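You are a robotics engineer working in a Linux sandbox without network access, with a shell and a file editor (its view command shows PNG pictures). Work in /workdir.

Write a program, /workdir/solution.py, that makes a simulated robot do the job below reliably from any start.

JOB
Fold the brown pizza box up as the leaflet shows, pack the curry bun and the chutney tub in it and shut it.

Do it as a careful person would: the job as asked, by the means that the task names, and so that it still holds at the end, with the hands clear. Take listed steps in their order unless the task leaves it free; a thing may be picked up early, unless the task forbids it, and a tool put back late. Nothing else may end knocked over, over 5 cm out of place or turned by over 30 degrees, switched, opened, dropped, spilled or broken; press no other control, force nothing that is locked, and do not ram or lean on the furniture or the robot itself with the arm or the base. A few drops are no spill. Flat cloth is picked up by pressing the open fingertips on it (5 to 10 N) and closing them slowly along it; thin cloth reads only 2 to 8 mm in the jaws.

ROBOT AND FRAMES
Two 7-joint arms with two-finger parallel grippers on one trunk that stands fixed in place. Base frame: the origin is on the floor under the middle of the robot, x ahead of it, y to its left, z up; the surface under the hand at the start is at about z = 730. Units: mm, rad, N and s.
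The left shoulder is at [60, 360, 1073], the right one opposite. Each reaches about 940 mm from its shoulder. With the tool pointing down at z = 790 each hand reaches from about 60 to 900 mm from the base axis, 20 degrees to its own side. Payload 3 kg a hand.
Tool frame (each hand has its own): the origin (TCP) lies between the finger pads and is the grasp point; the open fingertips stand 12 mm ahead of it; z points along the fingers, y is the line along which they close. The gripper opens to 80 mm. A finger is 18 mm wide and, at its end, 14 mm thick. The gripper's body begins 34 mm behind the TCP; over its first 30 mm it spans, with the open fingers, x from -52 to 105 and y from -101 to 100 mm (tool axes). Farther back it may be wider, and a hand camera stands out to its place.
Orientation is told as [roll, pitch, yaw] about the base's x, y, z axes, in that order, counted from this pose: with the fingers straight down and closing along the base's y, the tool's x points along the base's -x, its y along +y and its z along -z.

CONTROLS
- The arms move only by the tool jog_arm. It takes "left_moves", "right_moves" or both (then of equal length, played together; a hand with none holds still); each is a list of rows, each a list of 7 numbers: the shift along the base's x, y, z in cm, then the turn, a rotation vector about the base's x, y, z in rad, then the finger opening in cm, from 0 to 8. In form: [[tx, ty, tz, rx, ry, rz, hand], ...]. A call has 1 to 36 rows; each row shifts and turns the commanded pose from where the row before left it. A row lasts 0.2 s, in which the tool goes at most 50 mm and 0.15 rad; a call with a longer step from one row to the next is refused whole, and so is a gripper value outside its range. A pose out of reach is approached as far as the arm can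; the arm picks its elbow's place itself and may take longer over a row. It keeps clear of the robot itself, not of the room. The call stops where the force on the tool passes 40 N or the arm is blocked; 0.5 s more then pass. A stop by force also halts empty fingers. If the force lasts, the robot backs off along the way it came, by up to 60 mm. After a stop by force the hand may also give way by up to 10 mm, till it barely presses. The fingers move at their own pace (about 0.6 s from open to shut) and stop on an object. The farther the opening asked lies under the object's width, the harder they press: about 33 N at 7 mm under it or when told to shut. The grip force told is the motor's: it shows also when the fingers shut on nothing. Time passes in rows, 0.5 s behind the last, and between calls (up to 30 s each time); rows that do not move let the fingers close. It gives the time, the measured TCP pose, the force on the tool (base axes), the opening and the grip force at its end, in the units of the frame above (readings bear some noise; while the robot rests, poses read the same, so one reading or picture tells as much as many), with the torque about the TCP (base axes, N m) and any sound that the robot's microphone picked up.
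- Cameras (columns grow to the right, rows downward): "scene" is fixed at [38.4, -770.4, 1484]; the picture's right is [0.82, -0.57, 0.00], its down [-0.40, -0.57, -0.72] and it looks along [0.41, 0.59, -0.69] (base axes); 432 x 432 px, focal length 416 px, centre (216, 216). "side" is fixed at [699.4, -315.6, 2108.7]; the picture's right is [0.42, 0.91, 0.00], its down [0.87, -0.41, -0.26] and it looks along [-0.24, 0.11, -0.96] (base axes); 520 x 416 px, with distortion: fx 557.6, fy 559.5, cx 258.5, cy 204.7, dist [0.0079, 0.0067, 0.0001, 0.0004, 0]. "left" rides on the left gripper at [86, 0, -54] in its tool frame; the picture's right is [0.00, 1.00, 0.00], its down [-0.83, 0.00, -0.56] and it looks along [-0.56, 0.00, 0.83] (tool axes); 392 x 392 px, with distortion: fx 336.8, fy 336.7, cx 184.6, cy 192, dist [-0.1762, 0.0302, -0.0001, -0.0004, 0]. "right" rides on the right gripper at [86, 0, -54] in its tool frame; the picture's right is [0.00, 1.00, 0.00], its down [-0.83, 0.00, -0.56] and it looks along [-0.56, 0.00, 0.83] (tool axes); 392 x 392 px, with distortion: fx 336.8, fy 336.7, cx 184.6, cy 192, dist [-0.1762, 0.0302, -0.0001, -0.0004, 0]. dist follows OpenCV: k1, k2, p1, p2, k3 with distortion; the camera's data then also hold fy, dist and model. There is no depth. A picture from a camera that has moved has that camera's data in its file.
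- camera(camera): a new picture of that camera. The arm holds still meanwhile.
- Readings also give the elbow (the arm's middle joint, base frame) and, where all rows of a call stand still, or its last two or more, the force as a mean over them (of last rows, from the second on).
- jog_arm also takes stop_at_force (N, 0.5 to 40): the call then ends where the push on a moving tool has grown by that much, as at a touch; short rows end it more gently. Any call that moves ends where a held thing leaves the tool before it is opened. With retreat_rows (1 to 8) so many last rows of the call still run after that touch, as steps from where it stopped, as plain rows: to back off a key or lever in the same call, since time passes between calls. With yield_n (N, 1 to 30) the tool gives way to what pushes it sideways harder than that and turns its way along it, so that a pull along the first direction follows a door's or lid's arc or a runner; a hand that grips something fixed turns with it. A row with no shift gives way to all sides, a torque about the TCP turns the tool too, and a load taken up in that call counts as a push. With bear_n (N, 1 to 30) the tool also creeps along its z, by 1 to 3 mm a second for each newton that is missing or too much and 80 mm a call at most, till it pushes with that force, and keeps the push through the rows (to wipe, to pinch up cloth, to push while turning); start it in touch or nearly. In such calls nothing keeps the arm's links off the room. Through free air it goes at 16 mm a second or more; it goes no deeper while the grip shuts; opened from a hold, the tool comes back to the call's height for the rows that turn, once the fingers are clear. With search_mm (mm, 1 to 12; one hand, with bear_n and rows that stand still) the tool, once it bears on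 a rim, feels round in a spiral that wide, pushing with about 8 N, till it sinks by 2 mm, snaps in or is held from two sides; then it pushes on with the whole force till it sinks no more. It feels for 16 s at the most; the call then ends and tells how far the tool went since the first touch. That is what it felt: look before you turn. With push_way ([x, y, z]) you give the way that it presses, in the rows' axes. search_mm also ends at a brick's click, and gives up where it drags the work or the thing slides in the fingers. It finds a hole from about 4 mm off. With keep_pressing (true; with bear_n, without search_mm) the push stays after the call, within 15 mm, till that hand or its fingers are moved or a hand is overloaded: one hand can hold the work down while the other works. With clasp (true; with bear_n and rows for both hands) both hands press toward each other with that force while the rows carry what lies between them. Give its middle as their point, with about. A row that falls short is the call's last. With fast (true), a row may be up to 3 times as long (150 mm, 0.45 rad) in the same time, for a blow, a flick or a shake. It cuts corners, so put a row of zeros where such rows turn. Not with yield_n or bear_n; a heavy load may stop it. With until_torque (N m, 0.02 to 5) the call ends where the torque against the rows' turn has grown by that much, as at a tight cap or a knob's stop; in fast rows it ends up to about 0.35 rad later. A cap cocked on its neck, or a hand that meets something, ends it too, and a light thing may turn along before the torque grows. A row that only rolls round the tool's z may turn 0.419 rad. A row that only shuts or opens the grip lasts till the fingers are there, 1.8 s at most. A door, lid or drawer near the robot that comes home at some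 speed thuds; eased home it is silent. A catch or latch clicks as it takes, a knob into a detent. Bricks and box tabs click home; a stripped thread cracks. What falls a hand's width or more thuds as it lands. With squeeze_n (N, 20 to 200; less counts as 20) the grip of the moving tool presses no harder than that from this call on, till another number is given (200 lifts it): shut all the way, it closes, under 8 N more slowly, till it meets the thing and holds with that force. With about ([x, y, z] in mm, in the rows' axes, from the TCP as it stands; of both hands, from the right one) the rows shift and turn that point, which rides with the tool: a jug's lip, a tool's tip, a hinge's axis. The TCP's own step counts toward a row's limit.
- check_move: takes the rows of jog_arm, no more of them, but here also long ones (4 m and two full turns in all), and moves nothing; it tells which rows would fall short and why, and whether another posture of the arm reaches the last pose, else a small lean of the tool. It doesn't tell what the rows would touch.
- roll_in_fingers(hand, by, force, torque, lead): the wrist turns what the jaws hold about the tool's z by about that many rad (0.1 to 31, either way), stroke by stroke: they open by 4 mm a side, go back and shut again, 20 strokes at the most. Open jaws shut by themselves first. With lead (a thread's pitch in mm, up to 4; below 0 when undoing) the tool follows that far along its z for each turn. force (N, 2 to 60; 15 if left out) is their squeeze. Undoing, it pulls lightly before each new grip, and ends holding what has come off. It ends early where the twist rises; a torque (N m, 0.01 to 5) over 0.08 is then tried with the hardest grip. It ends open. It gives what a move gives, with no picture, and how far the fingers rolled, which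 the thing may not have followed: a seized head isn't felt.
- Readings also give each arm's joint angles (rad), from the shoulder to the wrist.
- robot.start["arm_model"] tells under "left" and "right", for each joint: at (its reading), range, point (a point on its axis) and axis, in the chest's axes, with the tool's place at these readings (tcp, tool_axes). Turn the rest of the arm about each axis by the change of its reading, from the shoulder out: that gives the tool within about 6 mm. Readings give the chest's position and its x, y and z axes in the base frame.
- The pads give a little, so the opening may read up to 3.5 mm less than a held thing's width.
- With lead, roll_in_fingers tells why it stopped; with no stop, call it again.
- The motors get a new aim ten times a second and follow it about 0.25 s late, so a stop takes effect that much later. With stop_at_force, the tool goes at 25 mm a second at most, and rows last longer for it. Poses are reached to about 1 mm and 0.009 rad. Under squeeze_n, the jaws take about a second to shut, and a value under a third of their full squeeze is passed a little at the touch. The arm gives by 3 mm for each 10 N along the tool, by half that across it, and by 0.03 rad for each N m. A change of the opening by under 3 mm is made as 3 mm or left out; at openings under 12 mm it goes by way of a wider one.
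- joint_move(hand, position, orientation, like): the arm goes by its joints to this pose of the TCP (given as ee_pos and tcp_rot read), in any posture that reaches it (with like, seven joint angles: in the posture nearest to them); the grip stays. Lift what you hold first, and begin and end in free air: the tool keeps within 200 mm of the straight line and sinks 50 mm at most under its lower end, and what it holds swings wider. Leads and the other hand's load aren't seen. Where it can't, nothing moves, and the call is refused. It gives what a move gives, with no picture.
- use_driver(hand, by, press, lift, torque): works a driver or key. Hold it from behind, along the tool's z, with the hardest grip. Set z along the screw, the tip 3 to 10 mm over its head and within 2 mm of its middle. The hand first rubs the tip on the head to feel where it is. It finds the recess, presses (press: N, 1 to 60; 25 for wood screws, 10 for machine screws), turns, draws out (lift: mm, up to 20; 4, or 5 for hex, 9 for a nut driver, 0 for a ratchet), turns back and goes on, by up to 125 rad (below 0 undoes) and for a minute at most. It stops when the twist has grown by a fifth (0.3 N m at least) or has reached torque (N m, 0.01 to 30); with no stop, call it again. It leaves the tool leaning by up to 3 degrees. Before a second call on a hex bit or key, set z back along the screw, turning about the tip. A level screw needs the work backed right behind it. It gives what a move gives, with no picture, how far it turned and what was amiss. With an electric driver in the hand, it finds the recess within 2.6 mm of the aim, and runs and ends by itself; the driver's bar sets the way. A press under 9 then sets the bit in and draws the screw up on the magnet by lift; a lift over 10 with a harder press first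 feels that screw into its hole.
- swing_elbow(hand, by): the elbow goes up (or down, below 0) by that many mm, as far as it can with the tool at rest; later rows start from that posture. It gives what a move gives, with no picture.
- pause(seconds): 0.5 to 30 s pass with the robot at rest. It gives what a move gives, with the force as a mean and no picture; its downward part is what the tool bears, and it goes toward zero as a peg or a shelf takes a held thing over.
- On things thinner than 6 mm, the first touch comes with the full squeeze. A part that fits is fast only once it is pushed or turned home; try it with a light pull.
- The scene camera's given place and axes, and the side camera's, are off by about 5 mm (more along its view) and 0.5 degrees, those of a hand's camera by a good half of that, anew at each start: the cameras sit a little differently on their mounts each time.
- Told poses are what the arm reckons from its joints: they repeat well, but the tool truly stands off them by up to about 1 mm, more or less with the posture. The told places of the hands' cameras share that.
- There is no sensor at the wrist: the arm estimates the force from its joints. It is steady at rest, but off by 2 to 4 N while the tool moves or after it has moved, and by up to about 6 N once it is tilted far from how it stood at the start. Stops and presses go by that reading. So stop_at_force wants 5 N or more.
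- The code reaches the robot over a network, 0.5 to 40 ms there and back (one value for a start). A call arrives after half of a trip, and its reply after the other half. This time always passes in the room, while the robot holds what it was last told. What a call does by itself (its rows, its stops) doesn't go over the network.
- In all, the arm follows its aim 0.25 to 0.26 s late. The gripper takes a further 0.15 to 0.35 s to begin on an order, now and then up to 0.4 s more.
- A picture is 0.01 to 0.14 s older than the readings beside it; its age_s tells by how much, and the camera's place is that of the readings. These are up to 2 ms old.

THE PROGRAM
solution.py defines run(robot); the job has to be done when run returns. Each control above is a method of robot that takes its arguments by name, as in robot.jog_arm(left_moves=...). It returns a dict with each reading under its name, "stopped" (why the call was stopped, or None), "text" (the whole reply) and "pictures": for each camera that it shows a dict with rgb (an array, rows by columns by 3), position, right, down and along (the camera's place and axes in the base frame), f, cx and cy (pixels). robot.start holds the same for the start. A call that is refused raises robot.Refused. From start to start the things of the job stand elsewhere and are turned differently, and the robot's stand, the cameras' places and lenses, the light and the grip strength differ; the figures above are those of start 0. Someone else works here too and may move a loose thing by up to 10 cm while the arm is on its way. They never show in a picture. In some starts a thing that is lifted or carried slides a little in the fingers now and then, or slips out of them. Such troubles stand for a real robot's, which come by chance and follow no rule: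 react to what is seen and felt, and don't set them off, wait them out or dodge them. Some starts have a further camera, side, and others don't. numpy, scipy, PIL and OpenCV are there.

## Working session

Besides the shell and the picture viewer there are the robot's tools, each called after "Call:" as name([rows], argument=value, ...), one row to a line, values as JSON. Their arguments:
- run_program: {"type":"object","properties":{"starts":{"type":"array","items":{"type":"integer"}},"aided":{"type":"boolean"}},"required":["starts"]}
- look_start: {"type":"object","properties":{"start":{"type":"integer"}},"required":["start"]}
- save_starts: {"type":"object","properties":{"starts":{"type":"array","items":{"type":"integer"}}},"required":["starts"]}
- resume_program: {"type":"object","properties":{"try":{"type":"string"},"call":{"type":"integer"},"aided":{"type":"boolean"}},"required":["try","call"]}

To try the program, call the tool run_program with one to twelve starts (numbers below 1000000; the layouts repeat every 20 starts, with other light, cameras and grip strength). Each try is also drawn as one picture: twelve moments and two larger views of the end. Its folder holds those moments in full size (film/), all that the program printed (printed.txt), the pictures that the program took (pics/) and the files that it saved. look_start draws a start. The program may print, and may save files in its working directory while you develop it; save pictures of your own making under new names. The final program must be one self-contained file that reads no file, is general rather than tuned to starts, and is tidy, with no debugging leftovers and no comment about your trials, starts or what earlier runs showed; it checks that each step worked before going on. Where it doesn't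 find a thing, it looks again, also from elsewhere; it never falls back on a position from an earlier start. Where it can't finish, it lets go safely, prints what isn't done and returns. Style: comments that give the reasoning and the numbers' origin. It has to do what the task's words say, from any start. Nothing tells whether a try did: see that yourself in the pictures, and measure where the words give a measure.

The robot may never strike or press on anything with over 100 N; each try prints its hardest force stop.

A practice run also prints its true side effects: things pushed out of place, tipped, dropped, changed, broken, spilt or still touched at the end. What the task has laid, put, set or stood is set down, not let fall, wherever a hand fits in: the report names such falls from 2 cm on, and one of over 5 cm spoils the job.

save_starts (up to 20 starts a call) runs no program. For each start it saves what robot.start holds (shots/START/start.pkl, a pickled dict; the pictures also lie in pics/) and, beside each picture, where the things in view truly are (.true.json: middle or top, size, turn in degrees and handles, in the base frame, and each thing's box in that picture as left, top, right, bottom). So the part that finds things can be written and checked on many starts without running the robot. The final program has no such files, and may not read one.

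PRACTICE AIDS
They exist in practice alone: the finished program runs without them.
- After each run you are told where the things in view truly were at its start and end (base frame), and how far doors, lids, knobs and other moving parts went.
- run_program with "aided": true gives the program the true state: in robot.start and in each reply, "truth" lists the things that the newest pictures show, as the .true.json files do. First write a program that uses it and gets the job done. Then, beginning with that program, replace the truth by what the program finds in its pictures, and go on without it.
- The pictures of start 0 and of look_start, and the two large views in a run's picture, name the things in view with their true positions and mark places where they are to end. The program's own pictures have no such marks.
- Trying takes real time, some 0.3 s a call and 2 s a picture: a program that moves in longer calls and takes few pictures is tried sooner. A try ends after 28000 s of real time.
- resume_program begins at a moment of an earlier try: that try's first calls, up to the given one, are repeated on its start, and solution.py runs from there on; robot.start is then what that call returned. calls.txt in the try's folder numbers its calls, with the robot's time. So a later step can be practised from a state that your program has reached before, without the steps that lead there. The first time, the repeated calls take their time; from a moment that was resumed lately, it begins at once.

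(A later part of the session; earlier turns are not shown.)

```bash
cd /workdir; cat src/c_sight.py src/c_things.py
```

```text
# ---------------------------------------------------------------------------------------- seeing

class Camera:
    """What is learnt about a hand camera: its colour cast and how far it sits off its told place."""

    MOUNT_ERROR = vec(3, 3, 3, 0.005, 0.005, 0.005)     # mm and rad: a good half of 5 mm and 0.5 degrees

    def __init__(self):
        self.gains = None
        self.offset = np.zeros(6)

    def balance(self, rgb):
        """The table is grey and fills most of the first picture: make it so."""
        rgb = np.asarray(rgb, np.float32)
        if self.gains is None:
            top = rgb.max(axis=2)
            pale = rgb[(top > 60) & (top < 240) & (rgb.min(axis=2) > 0.72 * top)]
            self.gains = np.median(pale[:, 1:2] / pale, axis=0)
        return rgb * self.gains


def hand_blocks(opening, own):
    """Blocks in the tool frame (low and high corner) that enclose a hand, with a few mm to spare."""
    blocks = [((-13, opening / 2 - 4, -15), (13, opening / 2 + 19, 16)),
              ((-15, opening / 2 - 4, -45), (15, opening / 2 + 32, -15))]
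    blocks += [((x0, -y1, z0), (x1, -y0, z1)) for (x0, y0, z0), (x1, y1, z1) in blocks]
    return blocks if own else blocks + [((-55, -105, -110), (110, 105, -30)), ((-110, -110, -400), (110, 110, -110))]


def card_coloured(rgb):
    """Card has about 35 % less blue than green (less so where the picture is nearly burnt out) and 20 % less
    green than red. The table and the leaflet are paler, the board and the floor redder."""
    red, green, blue = np.moveaxis(rgb, -1, 0)
    return (green - blue > np.minimum(0.17 * green + 3, 25)) & (green > 0.66 * red) & (green < 1.05 * red)


class Picture:
    """A hand camera's picture, with the places of both hands at that moment."""

    def __init__(self, camera, data, hands):
        self.camera = camera
        self.rgb = camera.balance(data['rgb'])
        self.yellow = self.rgb[..., 1] - self.rgb[..., 2]
        self.told_eye = vec(*data['position'])
        self.told_axes = np.column_stack([data['right'], data['down'], data['along']])
        self.focal, self.centre = vec(data['f'], data['fy']), vec(data['cx'], data['cy']) - 0.5
        self.lens = vec(*data['dist'])
        self.hands = hands      # (TCP, tool axes, blocks) of each

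    def view(self):
        offset = self.camera.offset
        return self.told_eye + self.told_axes @ offset[:3], self.told_axes @ cv2.Rodrigues(offset[3:])[0]

    def project(self, points):
        """Columns and rows of points; far off the picture for those that are out of view."""
        eye, axes = self.view()
        x, y, z = np.moveaxis((points - eye) @ axes, -1, 0)
        ahead = np.hypot(x, y) < 1.1 * z
        x, y = x / np.where(ahead, z, np.inf), y / np.where(ahead, z, np.inf)
        k1, k2, p1, p2, k3 = self.lens
        r2 = x * x + y * y
        scale = 1 + r2 * (k1 + r2 * (k2 + r2 * k3))
        bent = np.stack([x * scale + 2 * p1 * x * y + p2 * (r2 + 2 * x * x),
                         y * scale + 2 * p2 * x * y + p1 * (r2 + 2 * y * y)], axis=-1)
        return np.where(ahead[..., None], self.centre + self.focal * bent, -1e3)

    def rays(self, pixels):
        matrix = np.array([[self.focal[0], 0, self.centre[0]], [0, self.focal[1], self.centre[1]], [0, 0, 1]])
        flat = cv2.undistortPoints(np.asarray(pixels, float).reshape(-1, 1, 2), matrix, self.lens)[:, 0]
        return unit(np.column_stack([flat, np.ones(len(flat))]) @ self.view()[1].T)

    def hidden(self, rays):
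        """Which of the rays meet a hand."""
        hit = np.zeros(rays.shape[:-1], bool)
        for tcp, tool, blocks in self.hands:
            eye, own_rays = tool.T @ (self.view()[0] - tcp), rays @ tool + 1e-12
            for low, high in blocks:
                a, b = (low - eye) / own_rays, (high - eye) / own_rays
                hit |= np.maximum(np.minimum(a, b).max(axis=-1), 0) < np.maximum(a, b).min(axis=-1)
        return hit

    def within(self, pixels, margin=1):
        return ((pixels > margin) & (pixels < np.array(self.yellow.shape[::-1]) - 1 - margin)).all(axis=-1)

    def grid(self, step=4):
        """Rays through a grid of pixels that no hand hides, and whether each shows card."""
        rows, columns = np.mgrid[step // 2:self.rgb.shape[0]:step, step // 2:self.rgb.shape[1]:step].reshape(2, -1)
        rays = self.rays(np.column_stack([columns, rows]))
        clear = ~self.hidden(rays)
        return rays[clear], card_coloured(self.rgb[rows, columns])[clear]


def sample(image, pixels):
    return cv2.remap(image, pixels.astype(np.float32), None, cv2.INTER_LINEAR, borderMode=cv2.BORDER_REPLICATE)


class Outline:
    """The points of a box's rim that stand out against the background in one picture, each matched
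    with the place nearby where the card's colour really ends."""

    def __init__(self, box, picture, reach):
        self.picture = picture
        eye = picture.view()[0]
        owners, own_points, along, outward = [], [], [], []
        for index, (name, turn, shift, own_eye, height) in enumerate(box.faces(eye)):
            panel = PANELS[name]
            owners.append(np.full(len(panel.rim), index))
            own_points.append(np.column_stack([panel.rim, np.full(len(panel.rim), height)]))
            outward.append(panel.outward @ turn[:, :2].T)
            along.append(np.cross(outward[-1], turn[:, 2]))
        self.owners, self.own_points, along, outward = map(np.concatenate, (owners, own_points, along, outward))

        points = self.points(box)
        pixels, rays = picture.project(points), unit(points - eye)
        aside = unit(np.cross(rays, along))
        aside *= np.sign((aside * outward).sum(axis=1, keepdims=True))
        pixel, gap = 1 / picture.focal[0], 5 / np.linalg.norm(points - eye, axis=1, keepdims=True)
        keep = picture.within(pixels, 4) & box.covers(eye, rays - 3 * pixel * aside)
        for angle in (pixel, gap / 2, gap, 5 * pixel):      # slits under 5 mm show no background
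            keep &= ~box.covers(eye, rays + angle * aside)
        keep &= ~picture.hidden(rays)
        self.owners, self.own_points, pixels = self.owners[keep], self.own_points[keep], pixels[keep]
        self.normals = unit((picture.project(points + along)[keep] - pixels) @ [[0, -1], [1, 0]])
        self.normals *= np.sign((self.normals * (picture.project(points + aside)[keep] - pixels)).sum(axis=1, keepdims=True))
        self.targets, self.found = self._match(pixels, reach) if keep.any() else (pixels, np.zeros(0, bool))

    def _match(self, pixels, reach):
        """The steepest fall of yellow along each normal, within reach pixels."""
        steps = np.arange(-reach - 3, reach + 3.1, 0.5)
        profile = sample(self.picture.yellow, pixels[:, None] + steps[:, None] * self.normals[:, None])
        fall = cv2.filter2D(profile, -1, np.array([[1, 2, 2, 1.5, 0, -1.5, -2, -2, -1]]) / 6.5)
        best = 6 + np.argmax(fall[:, 6:-6] * (1 - 0.3 * (steps[6:-6] / reach) ** 2), axis=1)
        before, peak, after = (fall[np.arange(len(best)), best + i] for i in (-1, 0, 1))
        fine = np.clip(0.25 * (after - before) / np.maximum(2 * peak - before - after, 1e-3), -0.5, 0.5)
        targets = pixels + (steps[best] + fine)[:, None] * self.normals
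        inside = sample(self.picture.rgb, (targets - 2.5 * self.normals)[:, None])[:, 0]
        return targets, card_coloured(inside) & (peak > 0.3 * (inside[:, 1] - inside[:, 2])) & (peak > 6)

    def points(self, box):
        turns, shifts = map(np.array, zip(*box.frames().values()))
        return np.einsum('nij,nj->ni', turns[self.owners], self.own_points) + shifts[self.owners]

    def misses(self, box):
        """How many pixels the matched points lie off the rim of this box."""
        return ((self.picture.project(self.points(box)) - self.targets) * self.normals).sum(axis=1)[self.found]


def fit_box(box, pictures, loose, cameras=(), reaches=(16, 8, 4, 3)):
    """Fits the values named in loose (name: how far it may be off) and the given cameras' offsets to the
    pictures. Returns the box and the share of its rim that then lies on an edge."""
    names = list(loose)
    guess = np.concatenate([[box[name] for name in names], np.zeros(6 * len(cameras))])
    spread = np.concatenate([[loose[name] for name in names], *[Camera.MOUNT_ERROR] * len(cameras)])
    values = np.concatenate([guess[:len(names)], *[camera.offset for camera in cameras]])

    def take(values):
        for camera, offset in zip(cameras, values[len(names):].reshape(-1, 6)):
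            camera.offset = offset.copy()
        return box.but(zip(names, values))

    for reach in reaches:
        outlines = [Outline(take(values), picture, reach) for picture in pictures]

        def errors(values):
            # Neighbouring points err alike, so each counts less than its own 0.3 pixel would suggest.
            trial = take(values)
            misses = np.concatenate([outline.misses(trial) for outline in outlines])
            return np.concatenate([misses / (1 + (4 * misses / reach) ** 2) ** 0.4, (values - guess) / spread])

        values = least_squares(errors, values, x_scale=spread, max_nfev=12).x
    box = take(values)
    on_edge = sum((np.abs(outline.misses(box)) < 2).sum() for outline in outlines)
    return box, on_edge / max(sum(len(outline.found) for outline in outlines), 100)


def agreement(box, grids):
    """Pixels of card that this box would cover, less those of background that it would."""
    return sum((2 * card[box.covers(eye, rays)] - 1).sum() for eye, rays, card in grids)


def sweep(box, pictures, choices):
    """Each choice lists changes to the box. Makes, choice by choice, the one that agrees best with the
    pictures; of equally good ones the smallest."""
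    grids = [(picture.view()[0], *picture.grid()) for picture in pictures]
    for changes in choices:
        box = box.but(max(changes, key=lambda change: agreement(box.but(change), grids)
                          - 0.1 * sum(abs(value - box[name]) for name, value in change.items())))
    return box


class TopView:
    """Several pictures laid out on the table's plane: rows run along x, columns along y."""

    CELL = 2.0
    CORNER = vec(100, -800)
    SHAPE = (400, 700)

    def __init__(self, pictures, height=0.0):
        self.places = self.CORNER + self.CELL * np.moveaxis(np.indices(self.SHAPE), 0, -1)
        points = np.dstack([self.places, np.full(self.SHAPE, TABLE_Z + height)])
        self.rgb, self.contrast = np.zeros((*self.SHAPE, 3), np.float32), np.zeros(self.SHAPE, np.float32)
        nearest = np.full(self.SHAPE, np.inf)
        for picture in pictures:
            rays, pixels = points - picture.view()[0], picture.project(points)
            distance = np.linalg.norm(rays, axis=-1)
            better = picture.within(pixels, 3) & (distance < nearest)
            better[better] = ~picture.hidden(rays[better])
            nearest[better] = distance[better]
            self.rgb[better] = sample(picture.rgb, pixels)[better]
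            # Change of brightness across 3 pixels, as a share of it: the same in light and shade.
            grey = np.log(cv2.GaussianBlur(picture.rgb[..., 1], (0, 0), 1.0) + 25)
            self.contrast[better] = sample(cv2.morphologyEx(grey, cv2.MORPH_GRADIENT, np.ones((3, 3))), pixels)[better]
        self.seen = np.isfinite(nearest)

    def footprint(self, box):
        """Cells under the box."""
        mask = np.zeros(self.SHAPE, np.uint8)
        for name, (turn, shift) in box.frames().items():
            corners = PANELS[name].corners @ turn[:2, :2].T + shift[:2]
            cv2.fillConvexPoly(mask, np.rint((corners - self.CORNER) / self.CELL).astype(np.int32)[:, ::-1], 1)
        return mask

    def find_box(self, box):
        """The place where the box, folded as given, covers most card and has least round it."""
        card = np.where(card_coloured(self.rgb), 1, -1).astype(np.float32) * self.seen
        half = 190      # cells: the blank reaches 350 mm from the middle of its base
        card = cv2.copyMakeBorder(card, half, half, half, half, cv2.BORDER_CONSTANT, value=0)
        x, y = self.CORNER + self.CELL * half

        def best_at(yaw):
            inner = self.footprint(box.but({'x': x, 'y': y, 'yaw': yaw}))[:2 * half + 1, :2 * half + 1]
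            pattern = 2.0 * inner - cv2.dilate(inner, np.ones((21, 21)))
            _, score, _, (column, row) = cv2.minMaxLoc(cv2.matchTemplate(card, pattern.astype(np.float32), cv2.TM_CCORR))
            return score, *self.places[row, column], yaw

        rough = max(map(best_at, range(-180, 180, 6)))[3]
        return box.but(zip(Box.PLACE, max(map(best_at, range(rough - 4, rough + 5)))[1:]))

    def table_edge(self):
        """The x at which the grey table begins."""
        grey = self.seen & (self.rgb.min(axis=2) > 0.75 * self.rgb.max(axis=2)) & (self.rgb[..., 1] > 60)
        table = (grey | card_coloured(self.rgb)).sum(axis=1) > 0.6 * self.seen.sum(axis=1)
        deep = np.convolve(table, np.ones(30), 'valid') == 30
        return self.places[np.argmax(deep), 0, 0]

    def clutter(self, box):
        """Places of the sharp edges on the table that are not the box's own; shadows are softer."""
        sharp = (self.contrast > 0.16) & ~cv2.dilate(self.footprint(box), np.ones((9, 9))).astype(bool)
        sharp &= self.places[..., 0] > self.table_edge() + 12
        _, labels, stats, _ = cv2.connectedComponentsWithStats(sharp.astype(np.uint8))
        return self.places[sharp & (stats[labels, cv2.CC_STAT_AREA] > 15)]


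# ------------------------------------------------------------------------------- the bun and the tub

def bun_coloured(rgb):
    """The crust has hardly any blue; board and card have over half as much as green, the floor little green."""
    red, green, blue = np.moveaxis(rgb, -1, 0)
    return (blue < 0.47 * green) & (green > 0.52 * red) & (green < 0.92 * red) & (green > 30)


def lid_coloured(rgb):
    red, green, blue = np.moveaxis(rgb, -1, 0)
    return (green > 1.15 * red + 5) & (green > 1.12 * blue + 5)


class Thing:
    """A thing to pack. Its coloured part is close to an ellipsoid with the given half axes (the first one
    the longest), whose middle stands that high over the thing's foot. grip is the opening that holds it."""

    def __init__(self, name, coloured, half_axes, middle, grip):
        self.name, self.coloured, self.half_axes, self.middle, self.grip = name, coloured, vec(*half_axes), middle, grip

    def find(self, picture):
        """Foot (x, y, height over the table) and yaw of the patch that has the thing's shape, or None."""
        mask = self.coloured(cv2.GaussianBlur(picture.rgb, (0, 0), 1.0)).astype(np.uint8)
        mask = cv2.morphologyEx(mask, cv2.MORPH_OPEN, np.ones((3, 3)))
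        fits = []
        for contour in cv2.findContours(mask, cv2.RETR_EXTERNAL, cv2.CHAIN_APPROX_NONE)[0]:
            if cv2.contourArea(contour) > 250:
                # Glare bites notches out of the patch: only points on its hull are on the true outline.
                hull, pixels = cv2.convexHull(contour), contour[:, 0].astype(float)
                pixels = pixels[[cv2.pointPolygonTest(hull, tuple(pixel), True) < 1.5 for pixel in pixels]]
                rays = picture.rays(pixels)
                own = picture.within(pixels, 2) & ~picture.hidden(rays)
                if own.sum() > 0.6 * cv2.arcLength(hull, True) / 1.1:
                    fits.append(self._fit(picture.view()[0], rays[own]))
        fits = [(miss, place) for miss, place in fits if miss < 0.03 and -25 < place[2] < 40]
        return min(fits, key=lambda fit: fit[0])[1] if fits else None

    def _fit(self, eye, rays):
        """Squeezed so that the ellipsoid is a ball of radius 1, each ray of the outline grazes it."""
        def misses(place):
            squeeze = turn_z(place[3]) / self.half_axes
            to_middle = (place[:3] + (0, 0, TABLE_Z + self.middle) - eye) @ squeeze
            return np.linalg.norm(np.cross(unit(rays @ squeeze), to_middle), axis=1) - 1

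        spots = eye[:2] + rays[:, :2] * (TABLE_Z + self.middle - eye[2]) / np.minimum(rays[:, 2:], -0.1)
        longest = np.linalg.eigh(np.cov(spots.T))[1][:, 1]
        guess = vec(*spots.mean(axis=0), 0, math.degrees(math.atan2(longest[1], longest[0])))
        fit = least_squares(misses, guess, loss='cauchy', f_scale=0.03, max_nfev=30)
        return np.median(np.abs(fit.fun)), fit.x


BOARD = 12.0        # thickness of the serving board
# Squeezed to 47.3 mm the bun pushes back with under 2 N, far from the 7 N that dent it. The tub is 43 mm
# across under its lid.
BUN = Thing('curry bun', bun_coloured, (50.5, 26, 15), 15, grip=47.3)
TUB = Thing('chutney tub', lid_coloured, (23.5, 23.5, 4), 27, grip=41)
```

```bash
cd /workdir; cat mk; cat lg; cat sm; cat dev/ed.py; ls dev; ls runs | tail -20; cat tmp/study5.py
```

```text
#!/usr/bin/env python3
"""mk final | mk [trust=1] [until=word] [tries=n] [run=057_start4 after=word] [extra=file]"""
import sys, glob, pickle, base64, os
os.chdir('/workdir')
src = ''.join(open(f).read() for f in sorted(glob.glob('src/*.py')))
if sys.argv[1:] != ['final']:
    o = dict(a.split('=') for a in sys.argv[1:])
    src += open('dev/wrap.py').read() + f"TRUST = {o.get('trust', 0)}; UNTIL = {o.get('until', '').replace('_', ' ')!r}; TRIES = {o.get('tries', 0)}\n"
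    if 'run' in o:
        d = sorted(glob.glob(f"runs/{o['run']}*"))[0]; f, = glob.glob(f"{d}/state_*{o['after']}*.pkl"); b = open(f, 'rb').read()
        print('resume', d[5:], 'call', pickle.loads(b)['n'])
        src += f'STATE = _pickle.loads(_b64.b64decode({base64.b64encode(b)!r}))\n'
    else: src += 'STATE = None\n'
    src += open('dev/devjob.py').read()
    if 'extra' in o: src += open(o['extra']).read()
open('solution.py', 'w').write(src); compile(src, 'solution.py', 'exec')
#!/bin/bash
# lg run [pattern]: the log without picture lines and without the resting other hand
d=/workdir/runs/$1; [ -d $d ] || d=$(ls -d /workdir/runs/$1* | tail -1); grep -v " cam " $d/log.txt | grep -E "${2:-.}" | cut -c1-${3:-200}; grep -A12 Traceback $d/printed.txt; true
#!/bin/bash
# sm run [regex]: one short line a step
for d in $(ls -d /workdir/runs/$1*); do echo "--- $(basename $d)"; /workdir/lg $(basename $d) "^==|@@|!!|STOP|SHORT|REFUSED|click|thud${2:+|$2}" 400 | sed -E 's/stopped in //; s/the force on the tool passed its limit at/F/; s/\(the readings.*//; s/ [LR]\([-0-9. ]+\) F\([-0-9 ]+\)//g; s/short by.*//; s/ elbows.*//; s/ g80.[0-9]\/[0-9.]+N//; s/hand out of reach, approached as far as the arm can//; s/ 73[12] / /g; s/\/0>/>/g' | cut -c1-${3:-100} | tr '\n' ';' | sed 's/;==/\n==/g'; echo; done
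def edit(f, *pairs):
    f = '/workdir/' + f; s = open(f).read()
    for a, b in pairs:
        assert s.count(a) == 1, (s.count(a), a)
        s = s.replace(a, b)
    open(f, 'w').write(s)
def between(f, a, b, new):
    """replaces from the start of a up to the start of b"""
    f = '/workdir/' + f; s = open(f).read(); assert s.count(a) == 1, (s.count(a), a)
    i = s.index(a); j = s.index(b, i + 1); open(f, 'w').write(s[:i] + new + s[j:])
b0.py
b1.py
b2.py
devjob.py
e1.py
e2.py
e3.py
e4.py
ed.py
lib0.py
lib1.py
lib2.py
mk.py
off.py
p1.py
vis.py
wrap.py
x1.py
x2.py
x3.py
083_start8
083_start9
084_start10
084_start13
084_start4
084_start9
085_start12
086_start12
086_start18
086_start3
087_start12
088_start7
089_start20
089_start24
089_start26
089_start30
089_start33
089_start35
089_start38
089_start39

def _setup(self):
    self.robot.truth.update({t['name']: t for t in self.robot.start['truth']})
    self.believe(Box(zip(Box.PLACE, self.true_box().place))); self.go_home()
    self.hands.fly_together({LEFT: self.view(LEFT, 170), RIGHT: self.view(RIGHT, -300)}); self.picture(RIGHT)
def _look(self, hands, changed=None):
    T = self.true_box(); self.believe(T.but({k: 0.0 for k in PANELS if abs(T[k]) < 2.5}))
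DevJob.look = _look
def _soft(self, f):
    try: f()
    except Failed as e: log('!!', e); self.let_go(); self.go_home(); self.look(())
Job.steps = lambda self: [('setup', lambda: _setup(self))] + [(n, lambda f=f: _soft(self, f)) for n, f in (
    ('near wing', lambda: self.fold_wing(NEAR)), ('far wing', lambda: self.fold_wing(FAR)), ('flap', self.fold_flap))]
```

```bash
cd /workdir; cat dev/wrap.py dev/devjob.py; ./lg 089_start26 . 220 | awk '/== fold the flap/{f=1} f' | head -60
```

```text
# ---- development harness (never part of the final program)
import pickle as _pickle, base64 as _b64, traceback as _tb, time as _time
np.set_printoptions(precision=1, suppress=True, linewidth=200)
_LOG = open('log.txt', 'w', buffering=1)
def log(*a): print(*a, file=_LOG)
_SHORT = {'left side':'Ls','right side':'Rs','left front ear':'Lfe','right front ear':'Rfe','left back ear':'Lbe','right back ear':'Rbe','front wall':'fw','wall top':'wt','inner wall':'iw','back wall':'bw','lid':'lid','left lid wing':'Lw','right lid wing':'Rw','lid flap':'fl'}
class Spy:
    """Passes calls on, and logs each with the truth if there is any."""
    def __init__(s, robot, n=0):
        s._r = robot; s.start = robot.start; s.Refused = robot.Refused; s.n = n; s.seen = {}; s.hands = None; s.shots = []; s.truth = {}; s.t0 = _time.time(); s.low = -540
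    def __getattr__(s, name):
        def call(**kw):
            import sys
            s.n += 1
            f = sys._getframe(1); who = []
            while f:
                n = f.f_code.co_name
                if not n.startswith(('_', '<')) and n not in ('go', 'fly', 'shift', 'jaws', 'fly_together', 'run', 'call'): who.append(n)
                f = f.f_back
            try: r = getattr(s._r, name)(**kw)
            except Exception as e:
                log(f'[{s.n}] {name} REFUSED {e}'); raise
            s.note(name, kw, r, who[0] if who else '')
            return r
        return call
    def note(s, name, kw, r, who):
        out = f'[{s.n}] {who}'
        H = s.hands
        if name == 'camera':
            s.shots.append({'n': s.n, 'cam': kw['camera'], 'pic': r['pictures'][kw['camera']], 'truth': r.get('truth'), 'reading': {k: v for k, v in H.reading.items() if k not in ('pictures', 'truth', 'text', 'arm_model')}})
            out += ' cam ' + kw['camera']
        elif H is not None and 'left_ee_pos' in r:
            old = H.reading; H.reading = r
            for h in (LEFT, RIGHT):
                if h + '_moves' in kw or kw.get('hand') == h or np.linalg.norm(H.force(h)) > 9:
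                    out += ' %s(%.1f %.1f %.1f) F(%.0f %.0f %.0f)' % (h[0].upper(), *H.tip(h), *H.force(h))
                    if r[h + '_grip_force'] > 0.8 and r[h + '_opening'] > 1: out += ' g%.1f/%.1fN' % (r[h + '_opening'], r[h + '_grip_force'])
            H.reading = old
        if 'right_elbow' in r and r['right_elbow'][1] < s.low - 15: s.low = r['right_elbow'][1]; out += ' ELBOW %.0f' % s.low
        if r.get('truth'): s.truth.update({t['name']: t for t in r['truth']})
        for k, v in _SHORT.items():
            t = s.truth.get('brown pizza box ' + k)
            if t and abs(t['now'] - s.seen.get(v, 0)) > 2.2: s.seen[v] = t['now']; out += f" {v}={t['now']:.0f}"
        for k, v in (('brown pizza box', 'box'), ('curry bun', 'bun'), ('chutney tub', 'tub'), ('serving board', 'board'), ('pizza box leaflet', 'leaf')):
            t = s.truth.get(k)
            if t:
                now = np.array(t['centre'] + [(t['yaw'] + (360 if v == 'box' else 180)) % 360 - 180, t['tilt']])
                if v not in s.seen or np.abs(now - s.seen[v]).max() > 1.5: s.seen[v] = now; out += ' %s<%.0f %.0f %.0f %.0f/%.0f>' % (v, *now)
        if r.get('stopped'): out += ' STOP ' + r['stopped'][:110]
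        for k in r:
            if 'out of reach' in k: out += ' SHORT ' + r[k][:110]
        for l in r.get('text', '').split('\n'):
            if l and not l.startswith(('left', 'right', 'chest', 'time', 'stop')) and name != 'camera': out += ' | ' + l[:80]
        log(out)
    def dump(s):
        for d in s.shots: d['pic'] = dict(d['pic']); d['pic']['rgb'] = cv2.imencode('.png', np.asarray(d['pic']['rgb']))[1].tobytes()
        _pickle.dump(s.shots, open('shots.pkl', 'wb'))
        log('real time %.0f s' % (_time.time() - s.t0))


_TN = {'left side':('side',1),'right side':('side',-1),'left front ear':('ear',1,1),'right front ear':('ear',-1,1),'left back ear':('ear',1,-1),'right back ear':('ear',-1,-1),'front wall':'front wall','wall top':'wall top','inner wall':'inner wall','back wall':'back wall','lid':'lid','left lid wing':('wing',1),'right lid wing':('wing',-1),'lid flap':'flap'}
_SN = {v: _SHORT[k] for k, v in _TN.items()}
_fit_box = fit_box
def fit_box(*a, **k):
    r = _fit_box(*a, **k); DevJob.share = r[1]; return r
class DevJob(Job):
    def true_box(s):
        T = s.robot.truth; b = T.get('brown pizza box')
        if b: return Box({'x': b['centre'][0], 'y': b['centre'][1], 'yaw': (b['yaw'] + 360) % 360 - 180., **{v: float(T['brown pizza box ' + k]['now']) for k, v in _TN.items() if 'brown pizza box ' + k in T}})
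    def fit(s, box, pictures, changed=None):
        changed = changed or {}; t0 = _time.process_time(); err = None
        s.robot.fits.append({'n': s.robot.n, 'count': len(pictures), 'box': dict(box.values), 'changed': changed, 'cams': {h: (c.gains, c.offset.copy()) for h, c in s.cameras.items()}})
        try: Job.fit(s, box, pictures, changed)
        except Failed as e: err = e
        s.report(changed, t0)
        if TRUST and s.true_box():
            T = s.true_box(); s.believe(T.but({k: 0.0 for k in PANELS if abs(T[k]) < 2.5 and not box[k]}))
        elif err: raise err
    def report(s, changed=(), t0=None):
        T = s.true_box(); out = '    fit %.2f' % DevJob.share + (' %.1fs' % (_time.process_time() - t0) if t0 else '')
        if T:
            d = s.box.place - T.place; out += ' err(%.1f %.1f %.1f)' % (*(turn_z(-T['yaw'])[:2, :2] @ d[:2]), d[2])
            out += ''.join(' %s %.0f/%.0f' % (_SN[k], s.box[k], T[k]) for k in _SN if k in changed or abs(s.box[k] - T[k]) > 6)
        else: out += ' at(%.1f %.1f %.1f)' % tuple(s.box.place) + ''.join(' %s %.0f' % (_SN[k], s.box[k]) for k in changed)
        log(out)
    def survey(s):
        Job.survey(s); s.report(); log('    spot', s.free_spot((170, 215), 9999), s.free_spot((152, 137), 775), 'edge', s.room[1], {t.name: p for t, p in s.last_seen.items()}, [c.offset * [1, 1, 1, 57, 57, 57] for c in s.cameras.values()])
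    def attempt(s, name, step):
        if s.skip:
            s.skip = name != STATE['name']; return True
        if s.stop: return False
        log('==', name, 't=%.0f' % s.hands.reading['time'], 'elbows', [np.array(s.hands.reading[h + '_elbow']).round() for h in (LEFT, RIGHT)])
        def logged():
            try: step()
            except Exception as e: log('!!', name, repr(e)[:300]); raise
        ok = Job.attempt(s, name, logged)
        st = {'name': name, 'n': s.robot.n, 'box': s.box.values, 'held': s.held, 'seen': {t.name: p for t, p in s.last_seen.items()}, 'cams': {h: c.__dict__ for h, c in s.cameras.items()},
              'hands': {k: v for k, v in s.hands.__dict__.items() if k not in ('robot', 'reading')}, 'reading': {k: v for k, v in s.hands.reading.items() if k not in ('pictures', 'truth', 'arm_model')}, 'spy': s.robot.seen,
              'extra': {k: v for k, v in s.__dict__.items() if k not in ('robot', 'hands', 'cameras', 'box', 'held', 'last_seen', 'skip', 'stop')}}
        _pickle.dump(st, open('state_%s.pkl' % name.replace(' ', '_'), 'wb'))
        s.stop = bool(UNTIL and UNTIL in name)
        return ok
def run(robot):
    global STATE
    if robot.start['time'] < 1: STATE = None
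    spy = Spy(robot); job = DevJob(spy); spy.hands = job.hands; job.skip = bool(STATE); job.stop = False; spy.fits = []
    if TRIES: job.TRIES = TRIES
    if STATE:
        spy.n = STATE['n']; spy.seen = STATE['spy']; job.box = Box(STATE['box']); job.held = STATE['held']; job.last_seen = {t: STATE['seen'][t.name] for t in (BUN, TUB)}
        job.hands.__dict__.update(STATE['hands']); job.hands.reading = STATE['reading']; job.__dict__.update(STATE['extra'])
        for h, c in STATE['cams'].items(): job.cameras[h].__dict__.update(c)
    try: job.work()
    except Exception: log(_tb.format_exc()); raise
    finally:
        spy.dump(); _pickle.dump(spy.fits, open('fits.pkl', 'wb'))
== fold the flap t=527 elbows [array([ 324.,  243., 1226.]), array([ 233., -582., 1239.])]
[282] release R(-9.0 -268.4 7.0) F(2 1 1)
[283] rise R(-9.3 -267.9 75.0) F(-0 -1 0)
[284] look_from L(1.2 -185.0 91.3) F(1 -2 -1) R(-0.1 -375.4 170.3) F(1 -0 -0)
    fit 0.82 0.5s err(-0.6 -0.2 -0.0) Rbe 105/95
[287] hold L(-0.7 -184.9 10.9) F(1 -2 -1)
[288] hold L(-0.0 -185.4 3.3) F(-1 -1 5)
[289] press L(0.4 -186.1 3.3) F(-3 2 14) box<487 -55 732 0/0>
[290] press L(0.9 -186.9 3.2) F(-5 5 23)
[291] press L(0.9 -186.9 3.2) F(-5 6 25)
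[292] press L(0.9 -186.9 3.2) F(-6 7 27)
[293] descend L(1.1 -187.1 3.2) F(-5 5 26) R(0.2 -358.4 9.1) F(-1 -0 1) box<488 -57 732 0/0>
[294] drag_up L(1.1 -187.1 3.2) F(-5 5 26) R(0.3 -357.3 0.7) F(-0 -2 8)
[295] drag_up L(1.8 -186.9 3.1) F(-4 7 27) R(0.6 -351.8 0.8) F(-2 -21 10)
[296] drag_up L(2.0 -186.1 3.1) F(-4 10 27) R(0.8 -351.2 0.7) F(-1 -26 10) box<488 -55 732 0/0>
[297] drag_up L(2.7 -186.2 3.2) F(-2 8 27) R(0.4 -331.5 21.2) F(1 -1 1)
[298] drag_up L(2.7 -186.2 3.2) F(-2 7 27) R(-0.3 -361.2 35.4) F(1 1 0)
[299] rise L(2.8 -186.3 3.2) F(-2 7 26) R(-0.1 -361.5 75.2) F(1 -0 -0)
[300] look_from L(2.8 -186.4 3.2) F(-1 7 27) R(-0.3 -378.6 169.3) F(0 1 1)
    fit 0.96 0.2s err(0.4 -1.1 -0.2) Rbe 105/95 fl 2/1
[302] descend L(-0.5 -184.7 3.2) F(-1 6 27) R(0.8 -358.6 8.3) F(1 1 0)
[303] drag_up L(-0.5 -184.8 3.2) F(-1 6 26) R(-0.2 -357.5 0.7) F(1 -2 6)
[304] drag_up L(-0.5 -184.8 3.2) F(-0 6 26) R(0.2 -349.8 0.9) F(-0 -17 10)
[305] drag_up L(-0.4 -184.3 3.2) F(-1 8 27) R(0.3 -349.2 0.5) F(-1 -23 10)
[306] drag_up L(-0.1 -184.0 3.1) F(-1 8 27) R(-0.6 -330.8 21.3) F(3 -1 1) box<490 -55 732 0/0>
[307] drag_up L(-0.1 -184.2 3.1) F(-0 8 26) R(0.1 -361.3 35.6) F(1 1 1)
[308] rise L(-0.1 -184.3 3.1) F(-1 9 28) R(-0.8 -361.3 75.5) F(0 -1 1)
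[309] look_from L(0.0 -184.5 3.1) F(0 7 27) R(-0.5 -380.1 169.9) F(1 -0 -1)
    fit 0.99 0.3s err(-0.0 -1.4 -0.2) Rbe 105/95 fl 2/1
[311] descend L(-0.5 -185.2 3.1) F(-0 6 26) R(1.5 -358.0 8.0) F(0 -0 1)
[312] drag_up L(-0.3 -185.0 3.1) F(-0 5 26) R(-0.4 -358.3 0.6) F(-1 -0 6)
[313] drag_up L(-0.3 -185.0 3.1) F(-0 6 26) R(0.0 -350.0 0.8) F(1 -18 7)
[314] drag_up L(-0.2 -184.7 3.1) F(0 7 26) R(0.2 -349.6 0.8) F(-2 -23 9)
[315] drag_up L(-0.3 -184.4 3.0) F(-1 8 27) R(-0.7 -331.7 21.4) F(1 1 1)
[316] drag_up L(-0.3 -184.5 3.0) F(-1 9 27) R(-1.3 -361.8 36.7) F(0 1 1)
[317] rise L(-0.2 -184.6 3.0) F(-0 8 26) R(-1.3 -362.2 75.8) F(-0 -0 2)
[318] look_from L(-0.2 -184.7 3.0) F(-0 7 27) R(-0.2 -379.8 169.5) F(0 -2 1)
    fit 0.98 0.3s err(0.3 -0.9 -0.2) Rbe 105/95 fl 2/1
[320] descend L(-0.6 -185.4 3.0) F(-1 8 27) R(0.8 -357.8 8.3) F(1 1 1)
[321] drag_up L(-0.6 -185.5 3.0) F(0 7 26) R(-0.4 -357.5 0.6) F(2 -1 6)
[322] drag_up L(-0.6 -185.5 3.0) F(0 7 26) R(0.4 -350.1 0.4) F(-2 -18 7)
[323] drag_up L(-0.5 -185.0 3.0) F(-1 8 27) R(0.5 -349.7 0.4) F(-1 -24 7)
[324] drag_up L(-0.4 -184.9 3.0) F(-1 8 26) R(0.1 -331.9 21.6) F(1 1 1)
[325] drag_up L(-0.4 -185.1 3.0) F(-0 8 26) R(-0.5 -360.9 36.1) F(1 1 1)
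[326] rise L(-0.4 -185.0 3.0) F(-0 7 25) R(-0.1 -361.4 75.3) F(-0 -1 0)
[327] look_from L(-0.3 -185.4 3.0) F(-0 7 26) R(-0.4 -379.9 170.3) F(-0 -0 1)
    fit 0.97 0.4s err(0.7 -0.9 -0.2) Rbe 105/95 fl 2/1
[329] press L(-0.8 -185.3 3.0) F(-1 8 28)
[330] descend L(-0.8 -185.4 3.0) F(-1 8 27) R(-0.0 -357.8 8.0) F(1 2 0)
[331] drag_up L(-0.7 -185.3 3.4) F(-1 7 27) R(0.5 -357.8 0.9) F(-0 -3 5)
[332] drag_up L(-0.7 -185.3 3.4) F(-1 8 28) R(0.9 -350.2 0.9) F(1 -18 6)
[333] drag_up L(-0.7 -185.2 3.4) F(-1 9 27) R(1.0 -350.0 0.9) F(-1 -25 7)
[334] drag_up L(-0.6 -184.8 3.4) F(0 8 28) R(0.1 -331.9 22.4) F(-0 -0 1)
[335] drag_up L(-0.6 -184.9 3.4) F(1 9 27) R(0.3 -360.8 36.3) F(0 -0 0)
[336] rise L(-0.6 -184.9 3.4) F(1 8 27) R(0.4 -361.8 75.8) F(1 0 1)
[337] look_from L(-0.5 -185.2 3.4) F(2 6 26) R(-0.4 -380.1 169.2) F(2 0 1)
    fit 0.97 0.3s err(-0.1 -0.9 -0.0) Rbe 105/95 fl 2/1
[339] press L(-0.2 -185.2 3.4) F(1 7 27)
[340] descend L(-0.2 -185.3 3.4) F(1 7 27) R(0.2 -357.3 8.2) F(1 1 2)
[341] drag_up L(-0.2 -185.3 3.4) F(1 7 26) R(0.1 -357.8 0.7) F(-1 -2 8)
```

View /workdir/start0/pics/000_side.png

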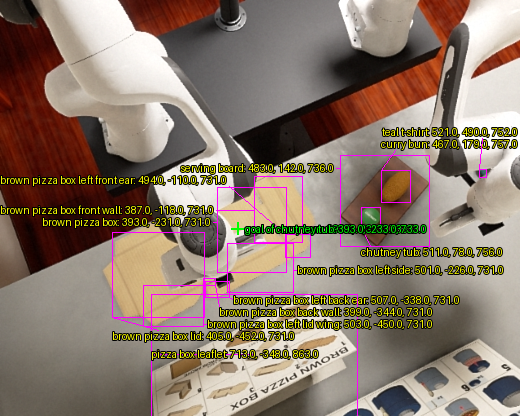

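```bash
cd /workdir; ls tmp/src_bak1; grep -n "def pry" -A48 tmp/src_bak1/e_job.py | head -130; grep -n "def fold_front_wall" -A14 tmp/src_bak1/e_job.py; grep -n "def fold_flap" -A14 tmp/src_bak1/e_job.py; grep -n "class Edge" -A40 tmp/src_bak1/*.py
```

```text
a_head.py
b_box.py
c_sight.py
c_things.py
d_hands.py
e_job.py
278:    def pry(self, edge, into, view_v):
279-        """Gets a flat panel off the table. The fingertip stands on the table beside it, is pressed against
280-        its cut edge and takes it up by friction. Let go at 48 degrees, the panel stays some degrees up."""
281-        hands, hand, depth = self.hands, edge.hand, edge.depth
282-        for more in (0, 1, -1, 2):
283-            if self.box[edge.panel] > 6:
284-                return
285-            hands.fly(hand, edge.at(depth + 7, 70), edge.at(depth + 7, 8), tool=edge.tool, grip=edge.grip, step=30)
286-            hands.go(hand, edge.at(depth + 6, 2.5), *[edge.at(depth + 6, up) for up in np.arange(1.6, -2.1, -0.9)], step=3)
287-            level = vec(0, 0, np.clip(hands.tip(hand)[2] - edge.at(0, 0)[2], -1, 1))
288-            bite = [edge.at(depth + 6, 0.8), edge.at(depth - 3.5, 0.8), edge.at(depth - 3.5, -2.5),
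289-                    edge.at(depth - into - more, -2.5)]
290-            hands.go(hand, *(bite + level), step=2.5)
291-            press = into + more - max(hands.force(hand) @ edge.outward - 21, 0) / 2     # 2 N a mm; stay well under 40
292-            hands.go(hand, *[edge.arc(angle, press + angle / 20, 2.5) + level for angle in range(6, 49, 7)], step=8)
293-            caught = (np.linalg.norm(hands.force(hand)) > 3.5
294-                      and np.linalg.norm(hands.tip(hand) - hands.aimed_tip(hand)) > 1.5)
295-            hands.go(hand, edge.at(depth + 6, 35), edge.at(depth + 6, 80), step=20)
296-            self.look_from(hand, view_v, {edge.panel: (0, 24)})
297-            if caught and self.box[edge.panel] > 2:
298-                return
299-        raise Failed('its edge does not come off the table')
300-
301-    def bend(self, edge, top, under, dwell=0, press=()):
302-        """Slides the finger under a pried panel and carries it over to the angle top. Card keeps about 0.63
303-        of what it is bent past 30 degrees, and more the longer it is kept there."""
304-        hands, hand, depth = self.hands, edge.hand, edge.depth
305-        rest = max(self.box[edge.panel], 0)
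306-        out = depth * cos_sin(rest)[0]
307-        hands.fly(hand, edge.at(out + 8, depth + 30), edge.at(out + 8, 8), tool=edge.tool, grip=edge.grip, step=30)
308-        way = [edge.arc(angle, 5, under) for angle in (*range(20, top, 10), top) if angle > rest]
309-        hands.go(hand, edge.at(out + 5, 2), edge.at(out - 3, 2), *way, *press, step=6)
310-        if dwell:
311-            hands.wait(dwell)
312-        back = [edge.arc(angle, 5, under) for angle in range(top - 10, 60, -15)]
313-        hands.go(hand, *back, edge.at(0.8 * depth + 5, 0.75 * depth), edge.at(0.8 * depth + 5, depth + 40), step=20)
314-
315-    def fold_side(self, sign):
316-        edge = Edge.hooked(('side', sign), LEFT, BASE_U, 58, SIDE_DEEP)
317-        self.hold(RIGHT, -55, 130)
318-        self.pry(edge, 12, 130)
319-        self.bend(edge, 128, 10, dwell=20)
320-        self.look_from(LEFT, 130, {edge.panel: (0, 90)}, u=80 * sign)
321-        check(self.box[edge.panel] > 50, 'it does not stay up')
322-
323-    def fold_ears(self, end, top, dwell=0):
324-        """The outer finger of the half open hand sweeps each ear round its crease, 36 mm out from it."""
325-        hands, hand, grip = self.hands, LEFT if end == FRONT else RIGHT, 50
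326-        if end == FRONT:
357:    def fold_front_wall(self):
358-        """Front wall, wall top and inner wall go up as one, pushed with the side of the shut fingers."""
359-        edge = Edge('front wall', LEFT, (0, BASE_V), (0, 1), FRONT_EDGE_V - BASE_V, ACROSS[LEFT], 0, (-FINGER_WIDE / 2, 0))
360-        self.hold(RIGHT, -55, 130)
361-        self.pry(edge, 9, 170)
362-        self.bend(edge, 110, 15)
363-        self.look_from(LEFT, 170, {'front wall': (0, 90)})
364-        check(self.box['front wall'] > 30, 'it does not stay up')
365-
366-    def lock_inner_wall(self):
367-        """The rear finger pushes the inner wall over the ears and down, the jaws press it against the front
368-        wall till its tabs are in their slots. Meanwhile the right hand sets one side after the other
369-        upright, so that its ear gets between the two walls."""
370-        hands, leaning = self.hands, turn_x(15) @ ACROSS[RIGHT]     # away from the left hand
371-        self.release()
415:    def fold_flap(self):
416-        """The flap has to stay about 15 degrees short of square: its spring is what holds the lid shut."""
417-        place = 'flap', RIGHT, (0, FLAP_V), (0, -1), FLAP_DEEP
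418-        self.hold(LEFT, -185, -350)
419-        self.pry(Edge(*place, DOWN, 0, (-FINGER_THICK, 0)), 8, -350)
420-        self.bend(Edge(*place, ACROSS[RIGHT], 0, (-FINGER_WIDE / 2, 0)), 145, 8)
421-        self.release()
422-        self.hands.fly_both(self.view(LEFT, 55), (self.view(RIGHT, -260, u=-40)[0], DOWN), grip=OPEN)     # along the crease
423-        self.look([LEFT, RIGHT], {'flap': (0, 110)})
424-        check(self.box['flap'] > 55, 'it springs back too far')
425-
426-    def raise_lid(self):
427-        """The lid is lifted by its far wing till it stays off the table, then pushed upright from behind."""
428-        hands = self.hands
429-        self.hold(LEFT, 55, -250, force=16)
tmp/src_bak1/e_job.py:3:class Edge:
tmp/src_bak1/e_job.py-4-    """The free edge of a panel, and the lower corner of the finger that works on it."""
tmp/src_bak1/e_job.py-5-
tmp/src_bak1/e_job.py-6-    def __init__(self, panel, hand, crease, outward, depth, tool, grip, corner):
tmp/src_bak1/e_job.py-7-        self.panel, self.hand, self.depth, self.tool, self.grip = panel, hand, depth, tool, grip
tmp/src_bak1/e_job.py-8-        self.outward = vec(*outward, 0)
tmp/src_bak1/e_job.py-9-        self.start = vec(*crease, 0) - corner[0] * self.outward - vec(0, 0, corner[1])
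tmp/src_bak1/e_job.py-10-
tmp/src_bak1/e_job.py-11-    @classmethod
tmp/src_bak1/e_job.py-12-    def hooked(cls, panel, hand, u, v, depth):
tmp/src_bak1/e_job.py-13-        """By the inner face of one finger of the open hand, rolled a little to keep the other one off the card."""
tmp/src_bak1/e_job.py-14-        sign = panel[1]
tmp/src_bak1/e_job.py-15-        return cls(panel, hand, (sign * u, v), (sign, 0), depth, turn_y(2.5 * sign) @ ACROSS[hand], OPEN, (39.5, -2.3))
tmp/src_bak1/e_job.py-16-
tmp/src_bak1/e_job.py-17-    def at(self, out, up):
tmp/src_bak1/e_job.py-18-        """Where the fingertips' middle is with that corner so far out from the crease and up from the table."""
tmp/src_bak1/e_job.py-19-        return self.start + out * self.outward + vec(0, 0, up)
tmp/src_bak1/e_job.py-20-
tmp/src_bak1/e_job.py-21-    def arc(self, angle, into, under):
tmp/src_bak1/e_job.py-22-        """The corner against the panel standing at that angle, under mm below its edge and pressed into it."""
tmp/src_bak1/e_job.py-23-        c, s = cos_sin(angle)
tmp/src_bak1/e_job.py-24-        if angle > 90:
tmp/src_bak1/e_job.py-25-            out, up = (self.depth - under) * c, (self.depth - under) * s
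tmp/src_bak1/e_job.py-26-        else:
tmp/src_bak1/e_job.py-27-            out, up = (self.depth - into) * c, (self.depth - 0.3 * into) * s - under
tmp/src_bak1/e_job.py-28-        return self.at(out + CARD / 2 * s, up + CARD / 2 * (1 - c))
tmp/src_bak1/e_job.py-29-
tmp/src_bak1/e_job.py-30-
tmp/src_bak1/e_job.py-31-def on_lid(back_wall, lid, along, u=0.0, inside=0.0):
tmp/src_bak1/e_job.py-32-    """A place on the lid's outer face, along mm from its crease, with back wall and lid at these angles."""
tmp/src_bak1/e_job.py-33-    turn, shift = Box({'back wall': back_wall, 'lid': lid}).frames()['lid']
tmp/src_bak1/e_job.py-34-    return turn @ vec(u, LID_V - along, inside) + shift - vec(0, 0, TABLE_Z)
tmp/src_bak1/e_job.py-35-
tmp/src_bak1/e_job.py-36-
tmp/src_bak1/e_job.py-37-def check(condition, trouble):
tmp/src_bak1/e_job.py-38-    if not condition:
tmp/src_bak1/e_job.py-39-        raise Failed(trouble)
tmp/src_bak1/e_job.py-40-
tmp/src_bak1/e_job.py-41-
tmp/src_bak1/e_job.py-42-# --------------------------------------------------------------------------------------- the job
tmp/src_bak1/e_job.py-43-
```

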